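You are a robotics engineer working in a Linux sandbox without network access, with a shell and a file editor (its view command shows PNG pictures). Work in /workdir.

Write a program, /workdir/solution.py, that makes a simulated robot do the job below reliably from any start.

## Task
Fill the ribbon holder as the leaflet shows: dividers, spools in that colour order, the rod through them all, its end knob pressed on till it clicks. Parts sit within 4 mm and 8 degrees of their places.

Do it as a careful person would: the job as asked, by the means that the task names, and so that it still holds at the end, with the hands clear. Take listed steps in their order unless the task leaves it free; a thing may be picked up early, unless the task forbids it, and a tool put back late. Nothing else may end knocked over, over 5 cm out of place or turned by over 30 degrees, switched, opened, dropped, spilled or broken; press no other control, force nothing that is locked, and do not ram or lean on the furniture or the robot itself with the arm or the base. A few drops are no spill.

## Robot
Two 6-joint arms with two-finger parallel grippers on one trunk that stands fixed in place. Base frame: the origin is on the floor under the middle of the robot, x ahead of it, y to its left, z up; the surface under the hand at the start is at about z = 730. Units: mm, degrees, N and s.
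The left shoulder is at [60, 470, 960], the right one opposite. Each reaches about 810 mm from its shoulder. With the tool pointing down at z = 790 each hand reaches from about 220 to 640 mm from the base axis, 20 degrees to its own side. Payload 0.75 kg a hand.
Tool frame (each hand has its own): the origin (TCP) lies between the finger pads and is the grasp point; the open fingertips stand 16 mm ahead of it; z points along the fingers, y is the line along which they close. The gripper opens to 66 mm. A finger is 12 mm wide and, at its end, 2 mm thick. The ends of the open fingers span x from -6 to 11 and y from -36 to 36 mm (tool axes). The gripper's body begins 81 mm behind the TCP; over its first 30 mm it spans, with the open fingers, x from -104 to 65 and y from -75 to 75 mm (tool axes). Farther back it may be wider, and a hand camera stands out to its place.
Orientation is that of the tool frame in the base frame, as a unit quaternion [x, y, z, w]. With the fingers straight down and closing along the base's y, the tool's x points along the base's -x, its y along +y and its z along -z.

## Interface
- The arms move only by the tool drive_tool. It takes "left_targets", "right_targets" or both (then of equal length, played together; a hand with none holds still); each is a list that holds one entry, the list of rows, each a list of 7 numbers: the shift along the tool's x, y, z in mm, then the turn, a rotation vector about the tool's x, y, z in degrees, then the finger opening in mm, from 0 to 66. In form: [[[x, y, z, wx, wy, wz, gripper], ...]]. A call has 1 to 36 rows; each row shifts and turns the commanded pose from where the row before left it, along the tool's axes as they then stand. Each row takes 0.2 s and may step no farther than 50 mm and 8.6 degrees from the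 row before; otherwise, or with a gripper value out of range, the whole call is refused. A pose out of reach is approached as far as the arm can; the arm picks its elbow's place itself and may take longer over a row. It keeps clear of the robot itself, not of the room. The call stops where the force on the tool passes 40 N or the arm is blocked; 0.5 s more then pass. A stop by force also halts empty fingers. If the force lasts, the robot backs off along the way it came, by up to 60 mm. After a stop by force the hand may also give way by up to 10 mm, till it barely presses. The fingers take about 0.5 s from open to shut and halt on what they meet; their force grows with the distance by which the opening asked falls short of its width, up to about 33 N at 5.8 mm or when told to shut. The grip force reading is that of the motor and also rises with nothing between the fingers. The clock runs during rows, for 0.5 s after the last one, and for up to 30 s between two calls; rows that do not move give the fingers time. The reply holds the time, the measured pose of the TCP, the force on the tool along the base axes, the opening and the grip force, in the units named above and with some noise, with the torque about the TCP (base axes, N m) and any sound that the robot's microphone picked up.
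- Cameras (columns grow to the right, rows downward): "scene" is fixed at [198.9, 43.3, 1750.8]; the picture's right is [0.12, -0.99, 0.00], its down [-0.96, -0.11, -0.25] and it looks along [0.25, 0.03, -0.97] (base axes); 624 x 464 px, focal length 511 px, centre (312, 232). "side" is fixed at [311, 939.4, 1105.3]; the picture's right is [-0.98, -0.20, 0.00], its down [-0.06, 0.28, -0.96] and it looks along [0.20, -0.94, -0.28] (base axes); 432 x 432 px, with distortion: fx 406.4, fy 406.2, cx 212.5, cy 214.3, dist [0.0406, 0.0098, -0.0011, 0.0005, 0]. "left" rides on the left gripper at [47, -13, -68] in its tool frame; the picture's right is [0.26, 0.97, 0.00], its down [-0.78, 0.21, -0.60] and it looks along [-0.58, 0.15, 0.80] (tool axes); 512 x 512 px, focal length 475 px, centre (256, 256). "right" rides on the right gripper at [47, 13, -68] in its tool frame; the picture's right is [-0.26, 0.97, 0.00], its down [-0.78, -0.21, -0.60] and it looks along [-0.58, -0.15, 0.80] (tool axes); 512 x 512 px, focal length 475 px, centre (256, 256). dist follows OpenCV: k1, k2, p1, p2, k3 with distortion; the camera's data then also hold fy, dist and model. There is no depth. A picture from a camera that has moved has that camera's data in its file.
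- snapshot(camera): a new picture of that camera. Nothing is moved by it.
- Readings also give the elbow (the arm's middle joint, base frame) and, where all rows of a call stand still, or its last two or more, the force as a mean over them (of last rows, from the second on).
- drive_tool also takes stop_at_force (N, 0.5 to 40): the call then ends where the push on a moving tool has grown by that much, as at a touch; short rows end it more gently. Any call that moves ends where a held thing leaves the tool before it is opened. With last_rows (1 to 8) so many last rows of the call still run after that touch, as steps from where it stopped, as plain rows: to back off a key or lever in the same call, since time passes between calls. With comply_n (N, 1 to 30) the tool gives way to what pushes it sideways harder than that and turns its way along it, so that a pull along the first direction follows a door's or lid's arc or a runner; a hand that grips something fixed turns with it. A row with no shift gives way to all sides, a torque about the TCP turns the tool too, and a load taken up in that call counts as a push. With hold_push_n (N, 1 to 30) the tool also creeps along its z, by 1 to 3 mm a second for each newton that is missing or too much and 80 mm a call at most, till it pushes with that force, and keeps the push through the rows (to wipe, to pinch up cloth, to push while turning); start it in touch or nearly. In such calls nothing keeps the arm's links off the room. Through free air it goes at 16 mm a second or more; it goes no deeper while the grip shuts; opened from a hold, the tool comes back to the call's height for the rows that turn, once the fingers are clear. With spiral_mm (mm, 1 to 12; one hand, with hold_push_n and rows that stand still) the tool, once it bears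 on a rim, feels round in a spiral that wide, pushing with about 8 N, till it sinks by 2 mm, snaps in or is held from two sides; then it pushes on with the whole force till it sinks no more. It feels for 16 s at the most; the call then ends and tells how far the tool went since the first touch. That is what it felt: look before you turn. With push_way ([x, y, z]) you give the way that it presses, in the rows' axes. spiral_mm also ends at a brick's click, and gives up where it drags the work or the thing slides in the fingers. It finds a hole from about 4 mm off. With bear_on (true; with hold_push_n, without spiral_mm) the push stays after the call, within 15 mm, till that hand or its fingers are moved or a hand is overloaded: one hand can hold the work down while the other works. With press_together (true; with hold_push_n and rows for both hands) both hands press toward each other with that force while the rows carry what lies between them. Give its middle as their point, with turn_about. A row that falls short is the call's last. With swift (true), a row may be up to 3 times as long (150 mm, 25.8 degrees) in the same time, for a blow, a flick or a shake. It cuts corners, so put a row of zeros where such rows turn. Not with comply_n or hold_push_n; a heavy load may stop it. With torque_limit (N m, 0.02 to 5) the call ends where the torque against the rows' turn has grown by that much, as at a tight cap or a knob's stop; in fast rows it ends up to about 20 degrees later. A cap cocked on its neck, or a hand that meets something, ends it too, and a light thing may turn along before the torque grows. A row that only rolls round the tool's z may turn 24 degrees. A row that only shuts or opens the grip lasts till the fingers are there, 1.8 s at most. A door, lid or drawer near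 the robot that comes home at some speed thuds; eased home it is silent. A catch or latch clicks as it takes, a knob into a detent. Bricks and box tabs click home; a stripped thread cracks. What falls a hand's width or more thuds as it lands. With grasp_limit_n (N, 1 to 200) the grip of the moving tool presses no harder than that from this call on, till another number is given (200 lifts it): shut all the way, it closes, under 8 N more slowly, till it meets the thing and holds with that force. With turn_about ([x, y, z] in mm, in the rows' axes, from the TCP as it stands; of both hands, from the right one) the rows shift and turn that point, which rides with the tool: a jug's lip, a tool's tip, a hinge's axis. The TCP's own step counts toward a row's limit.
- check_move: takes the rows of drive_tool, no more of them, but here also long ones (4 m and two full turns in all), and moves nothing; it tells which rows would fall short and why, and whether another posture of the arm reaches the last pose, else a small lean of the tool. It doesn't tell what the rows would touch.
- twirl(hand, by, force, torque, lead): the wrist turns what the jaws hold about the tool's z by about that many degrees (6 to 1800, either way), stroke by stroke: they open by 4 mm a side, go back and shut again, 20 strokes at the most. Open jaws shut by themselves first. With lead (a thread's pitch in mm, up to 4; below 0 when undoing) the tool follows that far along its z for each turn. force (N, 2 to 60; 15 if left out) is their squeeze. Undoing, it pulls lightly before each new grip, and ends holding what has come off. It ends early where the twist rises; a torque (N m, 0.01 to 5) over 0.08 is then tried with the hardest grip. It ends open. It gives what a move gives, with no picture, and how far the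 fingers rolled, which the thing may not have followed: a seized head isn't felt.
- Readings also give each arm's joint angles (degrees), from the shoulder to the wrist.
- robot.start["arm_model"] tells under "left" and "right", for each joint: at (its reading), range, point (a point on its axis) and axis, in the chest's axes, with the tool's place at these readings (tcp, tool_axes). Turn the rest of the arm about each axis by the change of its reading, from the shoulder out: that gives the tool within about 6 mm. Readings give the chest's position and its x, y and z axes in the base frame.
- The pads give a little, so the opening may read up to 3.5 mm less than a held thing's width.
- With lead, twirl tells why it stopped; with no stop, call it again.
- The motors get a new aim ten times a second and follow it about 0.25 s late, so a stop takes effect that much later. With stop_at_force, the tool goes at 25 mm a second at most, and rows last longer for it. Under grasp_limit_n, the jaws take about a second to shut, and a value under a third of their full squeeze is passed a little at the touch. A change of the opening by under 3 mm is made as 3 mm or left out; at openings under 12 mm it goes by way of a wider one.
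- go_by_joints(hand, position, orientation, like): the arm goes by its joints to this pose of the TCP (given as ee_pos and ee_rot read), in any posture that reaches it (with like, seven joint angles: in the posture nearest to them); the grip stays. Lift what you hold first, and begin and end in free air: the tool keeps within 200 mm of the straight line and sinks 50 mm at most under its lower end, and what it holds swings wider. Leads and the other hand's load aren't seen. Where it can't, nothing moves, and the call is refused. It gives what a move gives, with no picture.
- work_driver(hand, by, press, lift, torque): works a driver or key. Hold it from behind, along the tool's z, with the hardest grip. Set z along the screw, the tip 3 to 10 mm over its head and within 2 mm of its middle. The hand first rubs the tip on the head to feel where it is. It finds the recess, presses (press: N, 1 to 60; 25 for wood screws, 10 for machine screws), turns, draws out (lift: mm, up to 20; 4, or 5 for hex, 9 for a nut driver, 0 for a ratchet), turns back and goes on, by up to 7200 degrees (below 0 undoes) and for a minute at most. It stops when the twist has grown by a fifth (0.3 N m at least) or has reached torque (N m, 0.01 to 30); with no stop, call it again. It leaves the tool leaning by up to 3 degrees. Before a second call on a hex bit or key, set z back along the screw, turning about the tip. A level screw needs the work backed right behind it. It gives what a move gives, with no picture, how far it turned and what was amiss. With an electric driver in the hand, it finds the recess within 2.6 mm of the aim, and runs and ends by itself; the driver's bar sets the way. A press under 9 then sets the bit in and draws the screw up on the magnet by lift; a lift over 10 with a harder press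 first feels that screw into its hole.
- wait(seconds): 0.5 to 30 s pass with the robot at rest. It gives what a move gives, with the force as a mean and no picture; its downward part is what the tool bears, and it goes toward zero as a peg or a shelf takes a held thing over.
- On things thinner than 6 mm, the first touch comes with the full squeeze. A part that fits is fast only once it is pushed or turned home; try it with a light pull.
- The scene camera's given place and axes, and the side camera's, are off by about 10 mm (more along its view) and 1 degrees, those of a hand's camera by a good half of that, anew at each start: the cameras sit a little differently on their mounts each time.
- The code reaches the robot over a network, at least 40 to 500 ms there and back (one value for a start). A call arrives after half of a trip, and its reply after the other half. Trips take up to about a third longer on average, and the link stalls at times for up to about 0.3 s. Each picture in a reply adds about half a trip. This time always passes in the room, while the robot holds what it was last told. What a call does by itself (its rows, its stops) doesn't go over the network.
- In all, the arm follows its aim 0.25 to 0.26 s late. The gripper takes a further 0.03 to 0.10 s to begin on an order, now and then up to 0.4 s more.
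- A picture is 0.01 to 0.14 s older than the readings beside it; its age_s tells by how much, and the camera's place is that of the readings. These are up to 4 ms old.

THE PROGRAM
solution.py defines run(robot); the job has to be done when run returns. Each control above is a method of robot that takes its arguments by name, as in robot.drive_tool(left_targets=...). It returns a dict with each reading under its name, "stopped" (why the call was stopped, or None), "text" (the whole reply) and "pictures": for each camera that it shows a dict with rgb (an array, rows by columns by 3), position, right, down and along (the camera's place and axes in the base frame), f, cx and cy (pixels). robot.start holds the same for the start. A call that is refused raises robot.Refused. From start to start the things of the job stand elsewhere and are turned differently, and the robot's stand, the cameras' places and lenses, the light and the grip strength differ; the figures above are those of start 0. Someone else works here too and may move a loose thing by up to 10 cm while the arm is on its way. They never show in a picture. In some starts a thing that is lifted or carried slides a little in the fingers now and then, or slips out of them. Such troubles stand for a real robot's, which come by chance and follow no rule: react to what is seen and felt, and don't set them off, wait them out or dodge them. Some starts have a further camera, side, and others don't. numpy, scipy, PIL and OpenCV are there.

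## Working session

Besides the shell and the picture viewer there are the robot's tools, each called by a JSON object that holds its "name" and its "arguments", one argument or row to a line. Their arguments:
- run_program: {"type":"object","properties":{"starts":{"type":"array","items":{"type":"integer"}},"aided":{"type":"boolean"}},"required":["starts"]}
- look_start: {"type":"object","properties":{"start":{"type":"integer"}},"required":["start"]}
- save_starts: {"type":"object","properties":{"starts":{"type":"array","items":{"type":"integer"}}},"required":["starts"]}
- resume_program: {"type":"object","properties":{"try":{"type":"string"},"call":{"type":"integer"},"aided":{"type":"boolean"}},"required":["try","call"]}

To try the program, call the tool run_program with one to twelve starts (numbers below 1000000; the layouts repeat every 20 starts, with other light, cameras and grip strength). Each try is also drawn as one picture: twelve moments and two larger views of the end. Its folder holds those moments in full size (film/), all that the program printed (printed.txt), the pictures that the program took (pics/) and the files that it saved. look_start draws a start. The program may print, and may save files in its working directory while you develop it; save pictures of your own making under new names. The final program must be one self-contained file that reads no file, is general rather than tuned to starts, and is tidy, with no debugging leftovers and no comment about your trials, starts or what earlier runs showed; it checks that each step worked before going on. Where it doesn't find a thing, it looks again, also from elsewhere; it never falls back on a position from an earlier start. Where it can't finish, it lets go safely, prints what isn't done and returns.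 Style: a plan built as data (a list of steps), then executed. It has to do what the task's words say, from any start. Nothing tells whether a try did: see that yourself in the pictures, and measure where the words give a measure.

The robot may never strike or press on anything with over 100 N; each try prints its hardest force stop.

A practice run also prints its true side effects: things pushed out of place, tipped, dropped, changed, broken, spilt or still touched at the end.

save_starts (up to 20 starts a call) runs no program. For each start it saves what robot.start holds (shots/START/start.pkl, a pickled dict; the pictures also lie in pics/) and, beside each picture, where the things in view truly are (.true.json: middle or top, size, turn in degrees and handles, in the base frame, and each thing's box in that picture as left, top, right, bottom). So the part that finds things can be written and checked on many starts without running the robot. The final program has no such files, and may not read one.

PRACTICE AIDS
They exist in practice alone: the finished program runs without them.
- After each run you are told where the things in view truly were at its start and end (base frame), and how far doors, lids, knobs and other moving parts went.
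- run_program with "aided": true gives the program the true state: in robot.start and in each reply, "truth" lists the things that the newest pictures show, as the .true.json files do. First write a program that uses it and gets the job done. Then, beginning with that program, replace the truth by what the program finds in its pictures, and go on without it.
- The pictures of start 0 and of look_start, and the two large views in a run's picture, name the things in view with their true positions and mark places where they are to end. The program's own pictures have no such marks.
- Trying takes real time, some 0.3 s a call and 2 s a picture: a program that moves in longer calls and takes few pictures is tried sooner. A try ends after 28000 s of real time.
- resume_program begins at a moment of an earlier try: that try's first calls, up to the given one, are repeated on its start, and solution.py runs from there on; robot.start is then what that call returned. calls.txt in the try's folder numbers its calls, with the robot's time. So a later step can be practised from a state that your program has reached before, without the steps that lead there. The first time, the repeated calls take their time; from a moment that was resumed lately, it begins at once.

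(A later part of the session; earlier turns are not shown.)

{"name": "run_program", "arguments": {
  "starts": [0,12,24,26],
  "aided": true
}}

```text
start 0: the program ran to its end; ended at 226 s after 146 calls; force stops 0; side effects: ribbon divider0 is still touched; picture: runs/014_start0/film.png
truly, at the start (base frame, mm): ribbon spool middle [380.0, -25.0, 765.0], turned 0.0 degrees; ribbon spool middle [380.0, -181.0, 765.0], turned 0.0 degrees; ribbon spool middle [380.0, -129.0, 765.0], turned 0.0 degrees; ribbon spool middle [380.0, 27.0, 765.0], turned 0.0 degrees; ribbon spool middle [380.0, -77.0, 765.0], turned 0.0 degrees; divider middle [530.0, -68.0, 759.0], turned -90.0 degrees; divider middle [530.0, -108.0, 759.0], turned -90.0 degrees; divider middle [530.0, -148.0, 759.0], turned -90.0 degrees; divider middle [530.0, -188.0, 759.0], turned -90.0 degrees; spool rod middle [360.0, 324.0, 757.0], turned -179.0 degrees; end knob middle [346.0, 133.0, 748.0], turned 7.0 degrees; ribbon work board middle [450.0, 122.0, 744.0], turned -90.0 degrees; ribbon holder middle [490.0, 122.0, 767.0], turned -90.0 degrees
truly, at the end (base frame, mm): ribbon spool middle [380.0, -25.0, 765.0], turned 0.0 degrees; ribbon spool middle [380.0, -181.0, 765.0], turned 0.0 degrees; ribbon spool middle [380.0, -129.0, 765.0], turned 0.0 degrees; ribbon spool middle [380.0, 27.0, 765.0], turned 0.0 degrees; ribbon spool middle [380.0, -77.0, 765.0], turned 0.0 degrees; divider middle [501.0, 70.0, 782.0], turned -91.0 degrees; divider middle [530.0, -108.0, 759.0], turned -90.0 degrees; divider middle [530.0, -148.0, 759.0], turned -90.0 degrees; divider middle [530.0, -188.0, 759.0], turned -90.0 degrees; spool rod middle [360.0, 324.0, 757.0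], turned -179.0 degrees; end knob middle [346.0, 133.0, 748.0], turned 7.0 degrees; ribbon holder middle [499.0, 115.0, 767.0], turned -90.0 degrees; ribbon work board middle [450.0, 122.0, 744.0], turned -90.0 degrees; ribbon holder leaflet middle [784.0, 212.0, 863.0], turned -100.0 degrees; picture work board middle [620.0, 122.0, 408.0], turned -90.0 degrees

start 12: the program ran to its end; ended at 471 s after 234 calls; force stops 0; side effects: ribbon divider0 is still touched; picture: runs/014_start12/film.png
truly, at the start (base frame, mm): ribbon spool middle [380.0, 25.0, 765.0], turned 0.0 degrees; ribbon spool middle [380.0, -131.0, 765.0], turned 0.0 degrees; ribbon spool middle [380.0, -79.0, 765.0], turned 0.0 degrees; ribbon spool middle [380.0, 77.0, 765.0], turned 0.0 degrees; ribbon spool middle [380.0, -27.0, 765.0], turned 0.0 degrees; divider middle [530.0, -18.0, 759.0], turned -90.0 degrees; divider middle [530.0, -58.0, 759.0], turned -90.0 degrees; divider middle [530.0, -98.0, 759.0], turned -90.0 degrees; divider middle [530.0, -138.0, 759.0], turned -90.0 degrees; spool rod middle [360.0, 374.0, 757.0], turned -179.0 degrees; end knob middle [402.0, 276.0, 748.0], turned -127.0 degrees; ribbon work board middle [450.0, 172.0, 744.0], turned -90.0 degrees; ribbon holder middle [490.0, 172.0, 767.0], turned -90.0 degrees
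truly, at the end (base frame, mm): ribbon spool middle [380.0, 25.0, 765.0], turned 0.0 degrees; ribbon spool middle [380.0, -131.0, 765.0], turned 0.0 degrees; ribbon spool middle [380.0, -79.0, 765.0], turned 0.0 degrees; ribbon spool middle [380.0, 112.0, 753.0], turned -89.0 degrees; ribbon spool middle [380.0, -27.0, 765.0], turned 0.0 degrees; divider middle [530.0, 150.0, 779.0], turned -83.0 degrees; divider middle [530.0, -58.0, 759.0], turned -90.0 degrees; divider middle [530.0, -98.0, 759.0], turned -90.0 degrees; divider middle [530.0, -138.0, 759.0], turned -90.0 degrees; spool rod middle [361.0, 374.0, 757.0], turned -179.0 degrees; end knob middle [403.0, 276.0, 748.0], turned -127.0 degrees; ribbon holder middle [529.0, 190.0, 767.0], turned -87.0 degrees; ribbon work board middle [451.0, 172.0, 744.0], turned -90.0 degrees; ribbon holder leaflet middle [779.0, 151.0, 863.0], turned -96.0 degrees

start 24: the program crashed; ended at 271 s after 144 calls; force stops 0; side effects: ribbon divider0 is still touched; picture: runs/014_start24/film.png
truly, at the start (base frame, mm): ribbon spool middle [430.0, -25.0, 765.0], turned 0.0 degrees; ribbon spool middle [430.0, -181.0, 765.0], turned 0.0 degrees; ribbon spool middle [430.0, -129.0, 765.0], turned 0.0 degrees; ribbon spool middle [430.0, 27.0, 765.0], turned 0.0 degrees; ribbon spool middle [430.0, -77.0, 765.0], turned 0.0 degrees; divider middle [580.0, -68.0, 759.0], turned -90.0 degrees; divider middle [580.0, -108.0, 759.0], turned -90.0 degrees; divider middle [580.0, -148.0, 759.0], turned -90.0 degrees; divider middle [580.0, -188.0, 759.0], turned -90.0 degrees; spool rod middle [410.0, 324.0, 757.0], turned -179.0 degrees; end knob middle [432.0, 172.0, 748.0], turned -152.0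 degrees; ribbon work board middle [500.0, 122.0, 744.0], turned -90.0 degrees; ribbon holder middle [540.0, 122.0, 767.0], turned -90.0 degrees
truly, at the end (base frame, mm): ribbon spool middle [430.0, -25.0, 765.0], turned 0.0 degrees; ribbon spool middle [430.0, -181.0, 765.0], turned 0.0 degrees; ribbon spool middle [430.0, -129.0, 765.0], turned 0.0 degrees; ribbon spool middle [430.0, 27.0, 765.0], turned 0.0 degrees; ribbon spool middle [430.0, -77.0, 765.0], turned 0.0 degrees; divider middle [556.0, 102.0, 787.0], turned -93.0 degrees; divider middle [580.0, -108.0, 759.0], turned -90.0 degrees; divider middle [580.0, -148.0, 759.0], turned -90.0 degrees; divider middle [580.0, -188.0, 759.0], turned -90.0 degrees; spool rod middle [410.0, 324.0, 757.0], turned -179.0 degrees; end knob middle [432.0, 172.0, 748.0], turned -152.0 degrees; ribbon holder middle [555.0, 117.0, 767.0], turned -92.0 degrees; ribbon work board middle [500.0, 122.0, 744.0], turned -90.0 degrees; ribbon holder leaflet middle [824.0, 123.0, 863.0], turned -83.0 degrees; card mailer right inner wall middle [630.0, -82.0, 521.0], turned to 0.0 degrees (shut 90.0, open 0.0); picture work board middle [670.0, 122.0, 408.0], turned -90.0 degrees
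truly, parts that move: card mailer right inner wall turns from 90 (shut) to 0 (open) degrees: 0 at the start, 0 to 0 on the way, 0 at the end
Traceback (most recent call last):
  File "solution.py", line 1043, in run
    L.move((shift(z=max(0, 12 - where()[2])) @ L.tool, 8), (goal(12, 3, -6), FAST), (goal(6), FAST)); bench.look(L); say('over', gy, mode, where(), L.force)
    ~~~~~~^^^^^^^^^^^^^^^^^^^^^^^^^^^^^^^^^^^^^^^^^^^^^^^^^^^^^^^^^^^^^^^^^^^^^^^^^^^^^^^^^^^^^^^^^^
  File "solution.py", line 724, in move
    return self.follow(self.path(legs, ease), **options)
                       ~~~~~~~~~^^^^^^^^^^^^
  File "solution.py", line 709, in path
    raise Trouble(f"the {self.side} hand does not reach that far")
<run_path>.Trouble: the left hand does not reach that far

start 26: the program ran to its end; ended at 407 s after 211 calls; force stops 0; side effects: ribbon divider0 is still touched; picture: runs/014_start26/film.png
truly, at the start (base frame, mm): ribbon spool middle [380.0, -75.0, 765.0], turned 0.0 degrees; ribbon spool middle [380.0, -231.0, 765.0], turned 0.0 degrees; ribbon spool middle [380.0, -179.0, 765.0], turned 0.0 degrees; ribbon spool middle [380.0, -23.0, 765.0], turned 0.0 degrees; ribbon spool middle [380.0, -127.0, 765.0], turned 0.0 degrees; divider middle [530.0, -118.0, 759.0], turned -90.0 degrees; divider middle [530.0, -158.0, 759.0], turned -90.0 degrees; divider middle [530.0, -198.0, 759.0], turned -90.0 degrees; divider middle [530.0, -238.0, 759.0], turned -90.0 degrees; spool rod middle [360.0, 274.0, 757.0], turned -179.0 degrees; end knob middle [350.0, 47.0, 748.0], turned 52.0 degrees; ribbon work board middle [450.0, 72.0, 744.0], turned -90.0 degrees; ribbon holder middle [490.0, 72.0, 767.0], turned -90.0 degrees
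truly, at the end (base frame, mm): ribbon spool middle [380.0, -75.0, 765.0], turned 0.0 degrees; ribbon spool middle [380.0, -231.0, 765.0], turned 0.0 degrees; ribbon spool middle [380.0, -179.0, 765.0], turned 0.0 degrees; ribbon spool middle [380.0, -23.0, 765.0], turned 0.0 degrees; ribbon spool middle [380.0, -127.0, 765.0], turned 0.0 degrees; divider middle [497.0, 34.0, 786.0], turned -94.0 degrees; divider middle [530.0, -158.0, 759.0], turned -90.0 degrees; divider middle [530.0, -198.0, 759.0], turned -90.0 degrees; divider middle [530.0, -238.0, 759.0], turned -90.0 degrees; spool rod middle [360.0, 274.0, 757.0], turned -179.0 degrees; end knob middle [350.0, 47.0, 748.0], turned 53.0 degrees; ribbon holder middle [500.0, 76.0, 767.0], turned -94.0 degrees; ribbon work board middle [450.0, 72.0, 744.0], turned -90.0 degrees; ribbon holder leaflet middle [787.0, 49.0, 863.0], turned -91.0 degrees; picture work board middle [620.0, 72.0, 408.0], turned -90.0 degrees
```

```bash
cd /workdir; for s in 0 12 24 26; do echo == $s; grep RESULT runs/014_start$s/dev.txt | cut -c1-130; done; grep -v TEXT runs/014_start12/dev.txt | cut -c1-190 | head -90
```

```text
== 0
[c39 t70] RESULT plain 1 True time 2 [-0.9  0.1 -3.9  0.1  0.4 -0.1] [ 1.3 -0.   1.   0.   0.  -0.4]
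[c50 t92] RESULT wind 6 True time 17 [ 2.3 -0.9 -1.9 -0.4 -0.3  0. ] [1.8 0.2 1.  0.  0.  0.5]
[c54 t98] RESULT sweep 1 True time 4 [ 2.8 -0.5 -2.1  0.1 -1.8  0.2] [1.9 0.2 1.  0.  0.  0.6]
[c58 t103] RESULT plain 1 True time 2 [-1.2  0.2 -7.1 -0.3 -0.4  0.4] [3.1 0.3 1.  0.  0.  0.3]
[c66 t116] RESULT wind 3 True time 8 [-0.1 -0.2 -3.5  0.   0.9  0.1] [ 4.5 -0.8  1.   0.   0.  -0.1]
[c70 t122] RESULT sweep 1 True time 4 [ 0.6 -0.1 -4.1 -0.3 -1.5  0.3] [ 5.3 -1.2  1.   0.   0.  -0.3]
[c74 t127] RESULT plain 1 True time 2 [ 0.5 -0.1 -4.4 -0.3 -1.   0.2] [ 5.3 -1.1  1.   0.   0.  -0.4]
[c80 t135] RESULT wind 1 True time 3 [-1.2  1.1 -7.8  0.3  0.5 -0.1] [10.  -3.1  1.   0.   0.  -0.4]
[c84 t141] RESULT sweep 1 True time 4 [ 0.6 -0.5 -5.7 -0.1 -0.1 -0.1] [ 9.8 -3.   1.   0.   0.  -0.3]
[c88 t146] RESULT plain 1 True time 2 [ 0.8  1.3 -6.5 -0.2 -0.1  0. ] [ 9.3 -4.1  1.   0.   0.  -0. ]
[c94 t153] RESULT wind 1 True time 3 [ 1.  -0.6 -6.8 -0.6 -0.6 -0.6] [11.4 -6.2  1.   0.   0.   0.3]
[c98 t160] RESULT sweep 1 True time 4 [-1.2 -2.5 -5.6 -0.1  0.1 -0.1] [11.3 -6.2  1.   0.   0.   0.3]
[c102 t165] RESULT plain 1 True time 2 [ 0.8 -0.  -5.7 -0.  -1.5 -0. ] [11.5 -6.6  1.   0.   0.   0.4]
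[c106 t170] RESULT wind 1 True time 3 [ 0.6 -0.1 -5.7  0.2 -1.1 -0.4] [11.4 -6.7  1.   0.   0.   0.3]
[c110 t176] RESULT sweep 1 True time 4 [ 0.7 -0.3 -6.2  0.3 -2.2 -0.3] [11.6 -6.7  1.   0.   0.   0.3]
[c114 t181] RESULT plain 1 True time 2 [ 0.6  1.1 -6.3  0.3 -2.3 -0.5] [11.7 -6.7  1.   0.   0.   0.3]
[c118 t187] RESULT wind 1 True time 3 [ 0.2  0.2 -5.9  0.2 -1.5 -0.2] [11.3 -6.8  1.   0.   0.   0.3]
[c122 t193] RESULT sweep 1 True time 3 [-0.2 -2.3 -4.9  0.2  0.6 -0.5] [10.6 -6.5  1.   0.   0.   0.4]
[c126 t198] RESULT plain 1 True time 2 [ 0.1  0.6 -5.6  0.2 -0.6 -0.4] [10.7 -6.6  1.   0.   0.   0.3]
[c130 t203] RESULT wind 1 True time 3 [-0.3 -0.8 -4.3 -0.1 -0.  -0.1] [10.4 -6.5  1.   0.   0.   0.3]
[c134 t209] RESULT sweep 1 True time 3 [-2.6 -2.8 -4.4  0.1  0.6 -0.4] [10.6 -6.5  1.   0.   0.   0.3]
[c138 t214] RESULT plain 1 True time 2 [-2.8 -0.1 -6.   0.1  0.7  0.2] [10.5 -6.6  1.   0.   0.   0.3]
[c142 t220] RESULT wind 1 True time 3 [ 0.3 -0.8 -5.5 -0.2 -0.6 -0.7] [10.6 -6.4  1.   0.   0.   0.4]
[c146 t226] RESULT sweep 1 True time 4 [-1.5 -3.1 -4.4 -0.2  0.7 -0.1] [10.5 -6.4  1.   0.   0.   0.4]
== 12
[c44 t83] RESULT plain 6 True time 12 [-1.3 -0.4 -4.2  0.5 -0.8  0.9] [ 0.9  1.8  1.   0.   0.  -0.4]
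[c51 t94] RESULT wind 2 True time 6 [-0.3 -0.2 -5.  -0.2 -0.6  0.3] [ 1.5  2.5  1.   0.   0.  -0.6]
[c56 t103] RESULT sweep 2 True time 7 [-3.2 -0.7 -5.4 -0.1  1.2  1. ] [ 1.6  4.   1.   0.   0.  -0.9]
[c61 t110] RESULT plain 2 True time 4 [-3.1  0.3 -5.3 -0.   1.4  0.7] [ 0.8  4.6  1.   0.   0.  -1.2]
[c68 t121] RESULT wind 2 True time 6 [-1.3  0.2 -4.8 -0.4 -0.2 -0.1] [ 3.4  5.   1.   0.   0.  -1.8]
[c72 t127] RESULT sweep 1 True time 4 [-0.6 -0.1 -5.2  0.2 -0.5  0.1] [ 4.   4.7  1.   0.   0.  -2. ]
[c77 t134] RESULT plain 2 True time 4 [-1.2  0.2 -4.2 -0.2  0.2 -0.2] [ 5.1  5.3  1.   0.   0.  -2.5]
[c88 t156] RESULT wind 6 False time 16 [-5.9  0.4  0.3  0.1  0.5 -0.4] [ 8.7  4.5  1.   0.   0.  -3.4]
[c97 t179] RESULT sweep 6 False time 20 [-3.5  0.1 -1.6 -0.3  0.5 -0.9] [10.4  3.9  1.   0.   0.  -3.5]
[c106 t194] RESULT plain 6 True time 12 [-0.6 -0.1 -2.3 -0.3  0.8 -0.1] [ 9.2  4.5  1.   0.   0.  -2.8]
[c117 t216] RESULT wind 6 False time 17 [-2.3 -0.8 -2.7 -0.4  1.4 -0.8] [ 9.3  4.8  1.   0.   0.  -1.7]
[c126 t240] RESULT sweep 6 False time 22 [-5.4 -0.3 -0.8 -0.3  2.9 -1.1] [11.4  4.6  1.   0.   0.  -1. ]
[c135 t256] RESULT plain 6 False time 13 [-2.4 -1.2 -1.1  0.3  2.4 -0.2] [13.6  6.6  1.   0.   0.  -0.9]
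[c144 t276] RESULT wind 6 False time 17 [-5.4 -0.5 -0.5  0.1  1.4  0.6] [15.7  6.8  1.   0.   0.  -1.9]
[c153 t300] RESULT sweep 6 False time 21 [-2.9 -0.7 -0.8 -0.1 -0.3  0.6] [17.7  7.   1.   0.   0.  -2.4]
[c162 t315] RESULT plain 6 False time 13 [-3.8 -0.  -1.4  0.4  0.6  0.9] [19.1  7.1  1.   0.   0.  -2.7]
[c171 t335] RESULT wind 6 False time 17 [-4.   0.1  0.9 -0.2  0.6  0.5] [22.5  7.1  1.   0.   0.  -3.6]
[c180 t357] RESULT sweep 6 False time 20 [-5.1 -0.7 -0.4  0.6  1.3 -0.9] [26.3  7.5  1.   0.   0.  -3.1]
[c189 t373] RESULT plain 6 False time 12 [-3.4  1.3  0.3  0.4  0.5 -1.9] [27.8  7.5  1.   0.   0.  -1.2]
[c198 t392] RESULT wind 6 False time 16 [-2.8  0.3 -0.5  0.9 -0.5  0.2] [30.4  8.7  1.   0.   0.  -1. ]
[c207 t414] RESULT sweep 6 False time 20 [-2.8 -2.2 -0.1  0.3 -0.2 -0.4] [32.5 10.6  1.   0.   0.  -0.2]
[c216 t430] RESULT plain 6 False time 13 [-1.8 -3.6  0.5  0.6  0.5 -1. ] [31.8 13.5  1.   0.   0.   0.4]
[c225 t449] RESULT wind 6 False time 16 [-5.5  1.3  3.   0.1  0.4 -1.3] [35.2 13.   1.   0.   0.   1.8]
[c234 t471] RESULT sweep 6 False time 20 [-5.8 -0.9  1.4  0.1  0.9 -1.5] [38.9 12.9  1.   0.   0.   3.2]
== 24
[c39 t80] RESULT plain 1 True time 3 [-2.   0.3 -5.6 -0.1  0.3  0.2] [ 1.7  0.3  1.   0.   0.  -0.1]
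[c50 t104] RESULT wind 6 True time 18 [ 0.7 -1.2 -2.1 -0.3 -1.1  0.8] [ 3.2  0.6  1.   0.   0.  -0.6]
[c55 t114] RESULT sweep 2 True time 7 [ 0.6 -0.7 -1.8  0.2 -2.  -0.3] [ 3.5  0.9  1.   0.   0.  -0.9]
[c59 t120] RESULT plain 1 True time 3 [-0.5  0.1 -4.3 -0.2  0.3  0.1] [ 3.8  1.2  1.   0.   0.  -0.9]
[c65 t130] RESULT wind 1 True time 3 [-0.7  0.1 -4.  -0.3  0.3  0. ] [ 5.2  1.4  1.   0.   0.  -1. ]
[c74 t154] RESULT sweep 6 False time 21 [-4.3 -0.5  2.3  0.5  0.2  0.4] [ 7.8  0.9  1.   0.   0.  -1.7]
[c83 t170] RESULT plain 6 True time 14 [ 0.7 -1.3 -2.2 -0.  -1.6  1.2] [ 8.3  0.6  1.   0.   0.  -1.5]
[c89 t180] RESULT wind 1 True time 3 [ 0.7  0.5 -3.1 -0.2 -0.4  0.6] [10.1 -0.2  1.   0.   0.  -1.5]
[c93 t186] RESULT sweep 1 True time 4 [ 0.3 -0.1 -2.3  0.1 -0.6  0. ] [10.4 -0.4  1.   0.   0.  -1.5]
[c97 t192] RESULT plain 1 True time 3 [-1.9  0.9 -6.3  0.2  0.3 -0. ] [12.  -0.8  1.   0.   0.  -1. ]
[c103 t202] RESULT wind 1 True time 3 [-1.8  0.9 -6.5  0.6  0.3  0.5] [14.2 -1.8  1.   0.   0.  -0.7]
[c107 t209] RESULT sweep 1 True time 4 [ 0.9 -0.8 -3.7  0.  -0.8 -0.1] [14.2 -2.2  1.   0.   0.  -0.9]
[c111 t215] RESULT plain 1 True time 3 [-1.4  0.2 -4.5  0.2  0.1  0.1] [14.6 -4.4  1.   0.   0.  -1.5]
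[c115 t221] RESULT wind 1 True time 3 [-0.1  0.3 -2.7 -0.1  0.  -0. ] [15.9 -4.6  1.   0.   0.  -1.6]
[c120 t232] RESULT sweep 2 True time 7 [ 0.3 -1.4 -3.4 -0.1 -0.1 -0.1] [16.2 -4.5  1.   0.   0.  -1.6]
[c124 t238] RESULT plain 1 True time 3 [ 0.5 -0.7 -3.  -0.2 -0.8 -0.3] [16.7 -4.6  1.   0.   0.  -1.6]
[c128 t244] RESULT wind 1 True time 3 [ 0.4 -1.3 -3.2  0.  -0.3  0.2] [17.4 -4.5  1.   0.   0.  -1.6]
[c132 t251] RESULT sweep 1 True time 4 [ 0.2 -1.2 -2.8 -0.1 -0.2  0.2] [17.6 -4.3  1.   0.   0.  -1.7]
[c136 t257] RESULT plain 1 True time 3 [ 0.4 -0.7 -3.6  0.1 -0.1 -0.1] [17.8 -4.1  1.   0.   0.  -1.7]
[c140 t263] RESULT wind 1 True time 3 [-1.3  0.2 -6.   0.4  0.3  0. ] [18.3 -4.2  1.   0.   0.  -1.7]
[c144 t270] RESULT sweep 1 True time 4 [-0.  -1.2 -2.6  0.2 -0.2 -0.2] [18.1 -4.3  1.   0.   0.  -1.7]
== 26
[c39 t72] RESULT plain 1 True time 2 [-1.9  0.  -4.5  0.4  0.6  0.3] [ 2.3 -0.2  1.   0.   0.  -0.3]
[c46 t83] RESULT wind 2 True time 6 [-2.5 -0.  -4.2 -0.2  0.   0.3] [ 3.7  1.   1.   0.   0.  -1. ]
[c50 t90] RESULT sweep 1 True time 4 [-3.1  0.2 -2.3  0.5  0.   0.3] [ 6.1 -0.6  1.   0.   0.  -0.8]
[c55 t97] RESULT plain 2 True time 4 [-1.5 -0.1 -4.5 -0.3  0.3  0.3] [ 6.6 -0.4  1.   0.   0.  -1.1]
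[c62 t108] RESULT wind 2 True time 6 [-1.7  0.3 -4.9 -0.2 -0.3  0.2] [ 9.8 -0.2  1.   0.   0.  -1.9]
[c66 t114] RESULT sweep 1 True time 4 [-0.8  0.3 -2.7  0.4  0.1  0.1] [10.4 -1.   1.   0.   0.  -1.6]
[c70 t119] RESULT plain 1 True time 2 [-2.  -0.1 -3.8  0.2  0.3  0.2] [10.2 -1.   1.   0.   0.  -1.6]
[c81 t141] RESULT wind 6 False time 17 [-0.2 -2.   0.  -0.5 -1.6 -0.2] [11.7 -1.   1.   0.   0.  -1.9]
[c86 t151] RESULT sweep 2 True time 7 [-1.2 -0.1 -3.6  0.2  0.1  0.6] [11.8 -1.   1.   0.   0.  -2. ]
[c95 t166] RESULT plain 6 False time 12 [ 1.6 -0.1  0.2  0.1 -1.4  0.3] [11.7 -1.1  1.   0.   0.  -2. ]
[c104 t186] RESULT wind 6 False time 17 [ 2.6 -0.6 -0.2 -0.3 -2.5  0.7] [10.2 -0.4  1.   0.   0.  -2.6]
[c110 t199] RESULT sweep 3 True time 10 [-3.8  0.4 -2.3  0.2  1.7  0.1] [12.  -2.7  1.   0.   0.  -2.6]
[c119 t215] RESULT plain 6 False time 12 [ 0.7 -0.9  0.2 -0.2 -0.7 -0. ] [13.4 -1.8  1.   0.   0.  -2.7]
[c125 t226] RESULT wind 3 True time 9 [-1.3 -0.3 -2.8 -0.3 -0.2 -0.1] [13.2 -1.7  1.   0.   0.  -2.7]
[c130 t236] RESULT sweep 2 True time 7 [-1.3 -0.3 -2.8 -0.  -0.2  0.2] [14.1 -2.   1.   0.   0.  -2.9]
[c139 t251] RESULT plain 6 False time 12 [ 1.7 -2.7  0.  -0.3 -0.9 -0.1] [14.4 -0.7  1.   0.   0.  -3.2]
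[c148 t270] RESULT wind 6 False time 17 [ 1.4 -0.7  0.8 -0.3 -0.6 -0.1] [14.1 -0.2  1.   0.   0.  -3.6]
[c157 t293] RESULT sweep 6 False time 20 [-2.1  0.4 -0.1  0.1  0.   0.4] [14.3 -0.9  1.   0.   0.  -3.3]
[c166 t309] RESULT plain 6 False time 12 [ 0.8 -0.8  1.  -0.1 -0.3  0.5] [13.5 -0.2  1.   0.   0.  -3.7]
[c175 t328] RESULT wind 6 False time 16 [ 1.7 -3.5  0.4 -0.2 -0.1  0.1] [12.7  1.1  1.   0.   0.  -3.7]
[c184 t350] RESULT sweep 6 False time 20 [-1.7 -1.4  1.7  0.4  0.5  0.1] [12.4  1.6  1.   0.   0.  -3.6]
[c193 t365] RESULT plain 6 False time 12 [-1.1  0.5  0.2 -0.1 -0.1  0.3] [11.6  3.9  1.   0.   0.  -3.8]
[c202 t384] RESULT wind 6 False time 16 [ 1.9  0.7  0.7  0.1 -0.2  0.6] [10.6  4.7  1.   0.   0.  -4.4]
[c211 t406] RESULT sweep 6 False time 20 [-1.8 -0.8  1.7 -0.1  0.6 -0.1] [10.7  4.4  1.   0.   0.  -4.3]
[c9 t15]   look l n739 sup0.86 dtool [ 7.8  5.8  0.1 -0.6 -2.3 -4.2] board:216/0.90 holder:392/0.83 green:90/0.88 knob:33/0.88 
[c13 t25]   look r n1677 sup0.78 dtool [ 1.2 11.2 -0.3  2.6  1.3 -7.3] board:602/0.83 holder:127/0.80 d1:55/0.72 d2:60/0.74 d3:51/0.68 red:196/0.63 orange:176/0.59 yellow:185/0.82 green:42/0
[c15 t29]   look r n1381 sup0.83 dtool [ 1.6  1.6 -1.3 -0.4 -0.1 -0.2] board:534/0.78 d1:41/0.72 d2:31/0.80 d3:28/0.76 d4:19/0.77 red:265/0.85 yellow:212/0.94 purple:251/0.86 
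[c17 t34]   look r n556 sup0.82 dtool [-0.4  0.1 -0.8  0.2  0.1  0.4] board:276/0.85 d1:128/0.86 d2:125/0.70 d3:27/0.96 
[c17 t34] part [  39.  -190.1    0.7    0.2    0.2    0. ]
[c19 t36]   look r n520 sup0.78 dtool [ 0.1  0.4  0.6 -0.   0.2 -0.1] board:281/0.78 d1:153/0.87 d2:85/0.62 
[c19 t36] part [  38.8 -189.8    0.7   -0.     0.2   -0. ] miss [1.4 0.2 3.5 0.2 0.2 0.2]
[c20 t38] gap 3.3 33.3
[c23 t44]   look r n555 sup0.73 dtool [ 1.   0.8  1.2 -0.3  0.6 -0.3] board:281/0.65 red:75/0.79 orange:84/0.94 yellow:69/0.70 purple:37/0.86 HELD 96/0.89 [-0.5 -0.   0.1 -0.3 -0.5 -0. ]
[c23 t44] over [-180.5 -182.2   11.    -0.7   -0.1   -0.1] [-1.2 -0.1  1.9]
[c24 t46] down [-178.2 -180.9    3.1   -0.1   -0.7    0.4] [-2.7  2.9 11.3]
[c27 t49]   look r n1184 sup0.75 dtool [ 2.1  0.8 -1.6 -0.3 -0.3 -0.2] board:513/0.63 d1:128/0.75 d2:32/0.92 d3:46/0.81 red:103/0.84 orange:61/0.92 yellow:62/0.77 green:23/0.95 purple:214/0.
[c27 t49] stands [-177.  -181.5    0.4   -0.     0.1   -0. ]
[c31 t60]   look l n791 sup0.78 dtool [-3.1 -0.1 -0.1  0.1  0.  -0. ] board:368/0.71 holder:15/0.80 d1:131/0.80 d2:11/0.91 red:189/0.83 purple:69/0.98 
[c31 t60] part [-176.4 -183.2    0.3   -0.1   -0.1    0.4]
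[c33 t63]   look l n799 sup0.87 dtool [ 0.   0.6 -1.2 -0.1 -0.2  0. ] board:301/0.86 d1:158/0.79 d2:13/0.92 red:208/0.89 purple:112/0.97 
[c33 t63] part [-176.9 -183.6    0.5    0.1   -0.1    0.6] miss [ 0.4  0.4  0.7 -0.4 -0.2 -0.3]
[c34 t64] gap 3.3 32.8
[c35 t66] CHECKPOINT held
[c37 t70]   look l n456 sup0.90 dtool [ 0.2 -1.   0.9 -0.1  0.5 -0. ] board:79/0.90 holder:377/0.90 HELD 69/0.91 [ 0.4 -0.2  0.2  0.1 -0.2  0.2]
[c37 t70] over 42 plain [ 2.1 -1.   9.2 -0.2 -0.1  0.3] [ 6.9 -4.7 -2.5]
[c38 t73]   peck [ 0.8 -0.8  0.4  0.  -0.2 -0.2] [-1.8  0.4 12.2]
[c39 t75]   peck [ 1.1 -0.7  0.4 -0.2 -0.3  0.1] [-0.3 -0.1  7.8]
[c40 t77]   peck [-0.5 -0.5 -1.6 -0.1 -0.3  0.1] [-0.3 -0.1  5.9]
[c41 t79]   peck [ 1.5 -0.5  0.1 -0.3 -0.5  0. ] [-1.  -0.1  8.2]
[c42 t81]   peck [ 0.1  0.4 -1.4 -0.2 -0.2  0.1] [-1.1  1.2  8.3]
[c43 t83]   peck [-1.2  0.5 -4.5 -0.  -0.   0. ] [0.2 0.2 2.5]
[c44 t83]   look l n408 sup0.88 dtool [0.2 0.4 0.1 0.  0.2 0. ] board:23/0.83 holder:385/0.89 HELD 69/0.65 [ 0.6  0.5  0.2  0.5 -1.   0.5]
[c44 t83] RESULT plain 6 True time 12 [-1.3 -0.4 -4.2  0.5 -0.8  0.9] [ 0.9  1.8  1.   0.   0.  -0.4]
[c45 t85]   floor [ -0.5  -0.8 -16.3   0.3   0.   -0. ] [-7.3  3.3  6.6]
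[c46 t85]   look l n370 sup0.88 dtool [ 0.2  0.5  0.3  0.1  0.1 -0. ] board:18/0.78 holder:352/0.88 HELD 68/0.43 [ 0.  0.  0. -0.  0. -0.]
[c48 t88]   look l n456 sup0.91 dtool [-0.3  0.7  0.   0.1 -0.1 -0. ] board:66/0.92 holder:390/0.91 HELD 68/0.90 [ 0.7  0.2  0.1  0.3 -0.8 -0.1]
[c48 t88] over 42 wind [ 0.8 -1.6  8.7  0.1 -1.  -0.1] [ 7.8 -4.3 -3.2]
[c49 t91]   peck [ 1.5 -1.8  0.3 -0.1 -0.3  0.2] [-2.4 -0.1 10.3]
[c50 t94]   peck [-0.4 -0.6 -5.  -0.1 -0.3 -0.1] [ 1.8 -1.   2.8]
[c51 t94]   look l n406 sup0.88 dtool [0.3 0.5 0.1 0.  0.2 0.1] board:23/0.83 holder:383/0.88 HELD 68/0.64 [ 0.4 -0.  -0.1 -0.1 -0.5  0.2]
[c51 t94] RESULT wind 2 True time 6 [-0.3 -0.2 -5.  -0.2 -0.6  0.3] [ 1.5  2.5  1.   0.   0.  -0.6]
[c53 t96]   look l n455 sup0.92 dtool [-0.   0.6  0.   0.1 -0.   0.1] board:71/0.92 holder:384/0.92 HELD 66/0.93 [ 0.5 -0.1  0.8  0.1 -1.  -0.3]
[c53 t96] over 42 sweep [ 2.4 -1.9 11.4 -0.2 -1.5 -0.3] [ 5.4 -3.3 -1.1]
[c54 t100]   peck [ 3.9 -1.7 -0.1 -0.3 -0.4 -0.2] [ 6.6 -3.7  0. ]
[c55 t103]   peck [-1.3 -0.5 -5.6  0.1 -0.1 -0.1] [-6.5  4.2  0.6]
[c56 t103]   look l n387 sup0.89 dtool [0.5 0.6 0.2 0.  0.2 0. ] board:26/0.96 holder:361/0.88 HELD 69/0.62 [-1.3 -0.  -0.  -0.3  1.1  0.7]
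[c56 t103] RESULT sweep 2 True time 7 [-3.2 -0.7 -5.4 -0.1  1.2  1. ] [ 1.6  4.   1.   0.   0.  -0.9]
[c58 t106]   look l n475 sup0.91 dtool [-0.4  0.6 -0.1 -0.1 -0.1 -0.2] board:26/0.88 holder:449/0.92 HELD 68/0.81 [ 1.5  0.1  0.1  0.1 -1.2 -0.2]
[c58 t106] over 14 plain [ 2.3  0.2  6.2  0.  -1.2 -0.3] [ 8.3 -6.4 -2.6]
[c59 t108]   peck [ 1.1 -1.6 -1.7 -0.2 -0.3 -0.1] [-2.   0.9  7.6]
[c60 t110]   peck [-1.7  0.6 -5.4  0.3  0.5 -0.2] [-3.4  1.6  2.2]
[c61 t110]   look l n431 sup0.92 dtool [-0.4  0.4  0.3 -0.2  0.1  0. ] board:18/0.78 holder:413/0.92 HELD 68/0.75 [-1.   0.1 -0.2 -0.1  0.8  0.5]
[c61 t110] RESULT plain 2 True time 4 [-3.1  0.3 -5.3 -0.   1.4  0.7] [ 0.8  4.6  1.   0.   0.  -1.2]
[c62 t112]   floor [ -0.   -1.4 -15.7  -0.1   0.2  -0. ] [-0.5  1.1 10.7]
[c63 t112]   look l n383 sup0.92 dtool [-0.5  0.4  0.2 -0.1  0.1  0.1] holder:378/0.93 HELD 67/0.57 [ 0.3  0.2  0.1  0.4 -0.3 -0.5]
[c65 t115]   look l n475 sup0.93 dtool [ 0.6  0.3 -0.   0.2 -0.3 -0. ] board:29/0.79 holder:446/0.94 HELD 68/0.91 [ 1.1  0.1  0.3  0.3 -1.4 -0.1]
[c65 t115] over 14 wind [ 3.3 -1.9 12.4  0.3 -2.   0.3] [ 5.6 -4.2 -0.2]
[c66 t118]   peck [ 0.7 -1.2 -0.5 -0.3 -0.2  0. ] [-2.1  0.8  9.3]
[c67 t121]   peck [-0.8 -0.  -4.6 -0.  -0.2 -0.2] [1.5 0.3 2.6]
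[c68 t121]   look l n425 sup0.93 dtool [ 0.5  0.5 -0.4 -0.2  0.3  0.1] holder:418/0.94 HELD 68/0.85 [ 0.  -0.2  0.3 -0.2 -0.3  0. ]
[c68 t121] RESULT wind 2 True time 6 [-1.3  0.2 -4.8 -0.4 -0.2 -0.1] [ 3.4  5.   1.   0.   0.  -1.8]
[c70 t124]   look l n481 sup0.93 dtool [-0.6  0.4 -0.   0.2 -0.  -0.2] board:26/0.85 holder:455/0.93 HELD 66/0.94 [ 0.4 -0.1  0.4 -0.1 -0.7 -0.2]
[c70 t124] over 14 sweep [ 0.9 -2.   9.6 -0.1 -1.1  0. ] [ 6.8 -4.5 -2. ]
[c71 t127]   peck [-0.1 -1.5 -5.9  0.1  0.  -0. ] [ 7.7 -5.7 -2.8]
[c72 t127]   look l n424 sup0.92 dtool [ 0.8  0.7  0.3 -0.1  0.2  0.1] holder:414/0.93 HELD 67/0.88 [ 0.3  0.2  0.4  0.2 -0.7  0.2]
[c72 t127] RESULT sweep 1 True time 4 [-0.6 -0.1 -5.2  0.2 -0.5  0.1] [ 4.   4.7  1.   0.   0.  -2. ]
[c74 t130]   look l n511 sup0.91 dtool [-0.2  0.3 -0.1  0.1 -0.2 -0.3] board:14/0.64 holder:497/0.92 HELD 63/1.00 [ 0.9 -0.2  0.8 -0.1 -1.6 -0.4]
[c74 t130] over -14 plain [-0.3 -1.9  5.6  0.2 -1.7 -0.4] [ 8.9 -6.7 -2.9]
[c75 t132]   peck [-0.8 -2.9  1.9 -0.4 -0.1 -0.2] [-3.2  1.5 16. ]
[c76 t134]   peck [ 0.4  0.5 -4.6  0.2 -0.1 -0.1] [ 1.5 -1.1  2.4]
[c77 t134]   look l n410 sup0.92 dtool [ 0.1  0.5  0.1 -0.1  0.2 -0.1] board:12/0.58 holder:398/0.94 HELD 64/0.89 [-0.3 -0.3  0.4 -0.3  0.1 -0.1]
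[c77 t134] RESULT plain 2 True time 4 [-1.2  0.2 -4.2 -0.2  0.2 -0.2] [ 5.1  5.3  1.   0.   0.  -2.5]
[c78 t137]   floor [ -0.7  -1.4 -15.1  -0.3   0.1  -0. ] [-9.2  6.4  9.7]
[c79 t137]   look l n362 sup0.93 dtool [ 1.1  0.3  0.2  0.   0.  -0.2] holder:356/0.93 HELD 61/0.75 [ 1.2  0.2  0.6  0.4 -1.9  0.1]
[c81 t140]   look l n486 sup0.94 dtool [-0.3  0.6 -0.2  0.  -0.2 -0.4] board:12/1.00 holder:474/0.94 HELD 61/0.93 [-0.4 -0.1  0.3 -0.1  0.3 -0.1]
[c81 t140] over -14 wind [-0.2 -0.8  5.5  0.   0.3 -0.3] [10.2 -7.5 -2.4]
[c82 t142]   peck [ 0.3 -3.2  3.7 -0.2 -0.4 -0.2] [-11.2   5.1  14.9]
[c83 t145]   peck [ 0.6 -0.7  3.5 -0.5 -0.4 -0.2] [-1.   0.6 17.1]
[c84 t148]   peck [ 1.3 -1.5  3.1 -0.3 -0.7 -0.2] [ 0.8 -1.1 15.6]
[c85 t150]   peck [ 1.7  1.4  2.2 -0.5 -0.6  0. ] [-2.8  2.   9.4]
[c86 t153]   peck [ 0.3  0.2  2.2 -0.3 -0.5 -0.1] [-3.1  1.9 10.8]
[c87 t156]   peck [-0.3 -0.6  1.1 -0.4 -0.6  0. ] [-0.7  0.3  8.9]
[c88 t156]   look l n418 sup0.93 dtool [-0.2  0.6 -0.3 -0.   0.2 -0.1] holder:409/0.94 HELD 68/0.82 [-2.4  0.1 -0.4  0.5  0.8 -0.9]
[c88 t156] RESULT wind 6 False time 16 [-5.9  0.4  0.3  0.1  0.5 -0.4] [ 8.7  4.5  1.   0.   0.  -3.4]
[c90 t159]   look l n495 sup0.93 dtool [-0.1  0.8  0.2  0.1 -0.1 -0.1] board:16/1.00 holder:479/0.93 HELD 66/0.75 [-1.  -0.3  0.6 -0.3  2.1 -0.1]
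[c90 t159] over -14 sweep [-1.5 -0.2  6.7 -0.1  2.1 -0.4] [10.3 -7.  -3.3]
[c91 t162]   peck [ 2.1 -0.7  1.1  0.  -0.3  0. ] [ 6.4 -4.6  2.9]
[c92 t166]   peck [-0.4 -2.9  0.5 -0.3 -0.4 -0.3] [-5.2  4.5  7.6]
[c93 t169]   peck [ 1.3 -1.3 -0.4 -0.2 -0.3  0.1] [ 9.9 -7.7 -0.9]
[c94 t172]   peck [-1.1 -1.3 -0.2 -0.2 -0.4 -0.2] [-7.3  6.6  6.9]
[c95 t175]   peck [ 0.8 -1.7 -0.9 -0.1 -0.3  0.2] [ 9.5 -6.7 -0.8]
[c96 t179]   peck [ 0.1 -0.9 -1.1 -0.3 -0.4 -0.2] [-7.   5.9  6.3]
[c97 t179]   look l n420 sup0.94 dtool [0.2 0.5 0.2 0.  0.1 0. ] holder:415/0.94 HELD 70/0.64 [-1.8 -0.1 -0.6  0.   0.7 -0.6]
[c97 t179] RESULT sweep 6 False time 20 [-3.5  0.1 -1.6 -0.3  0.5 -0.9] [10.4  3.9  1.   0.   0.  -3.5]
```

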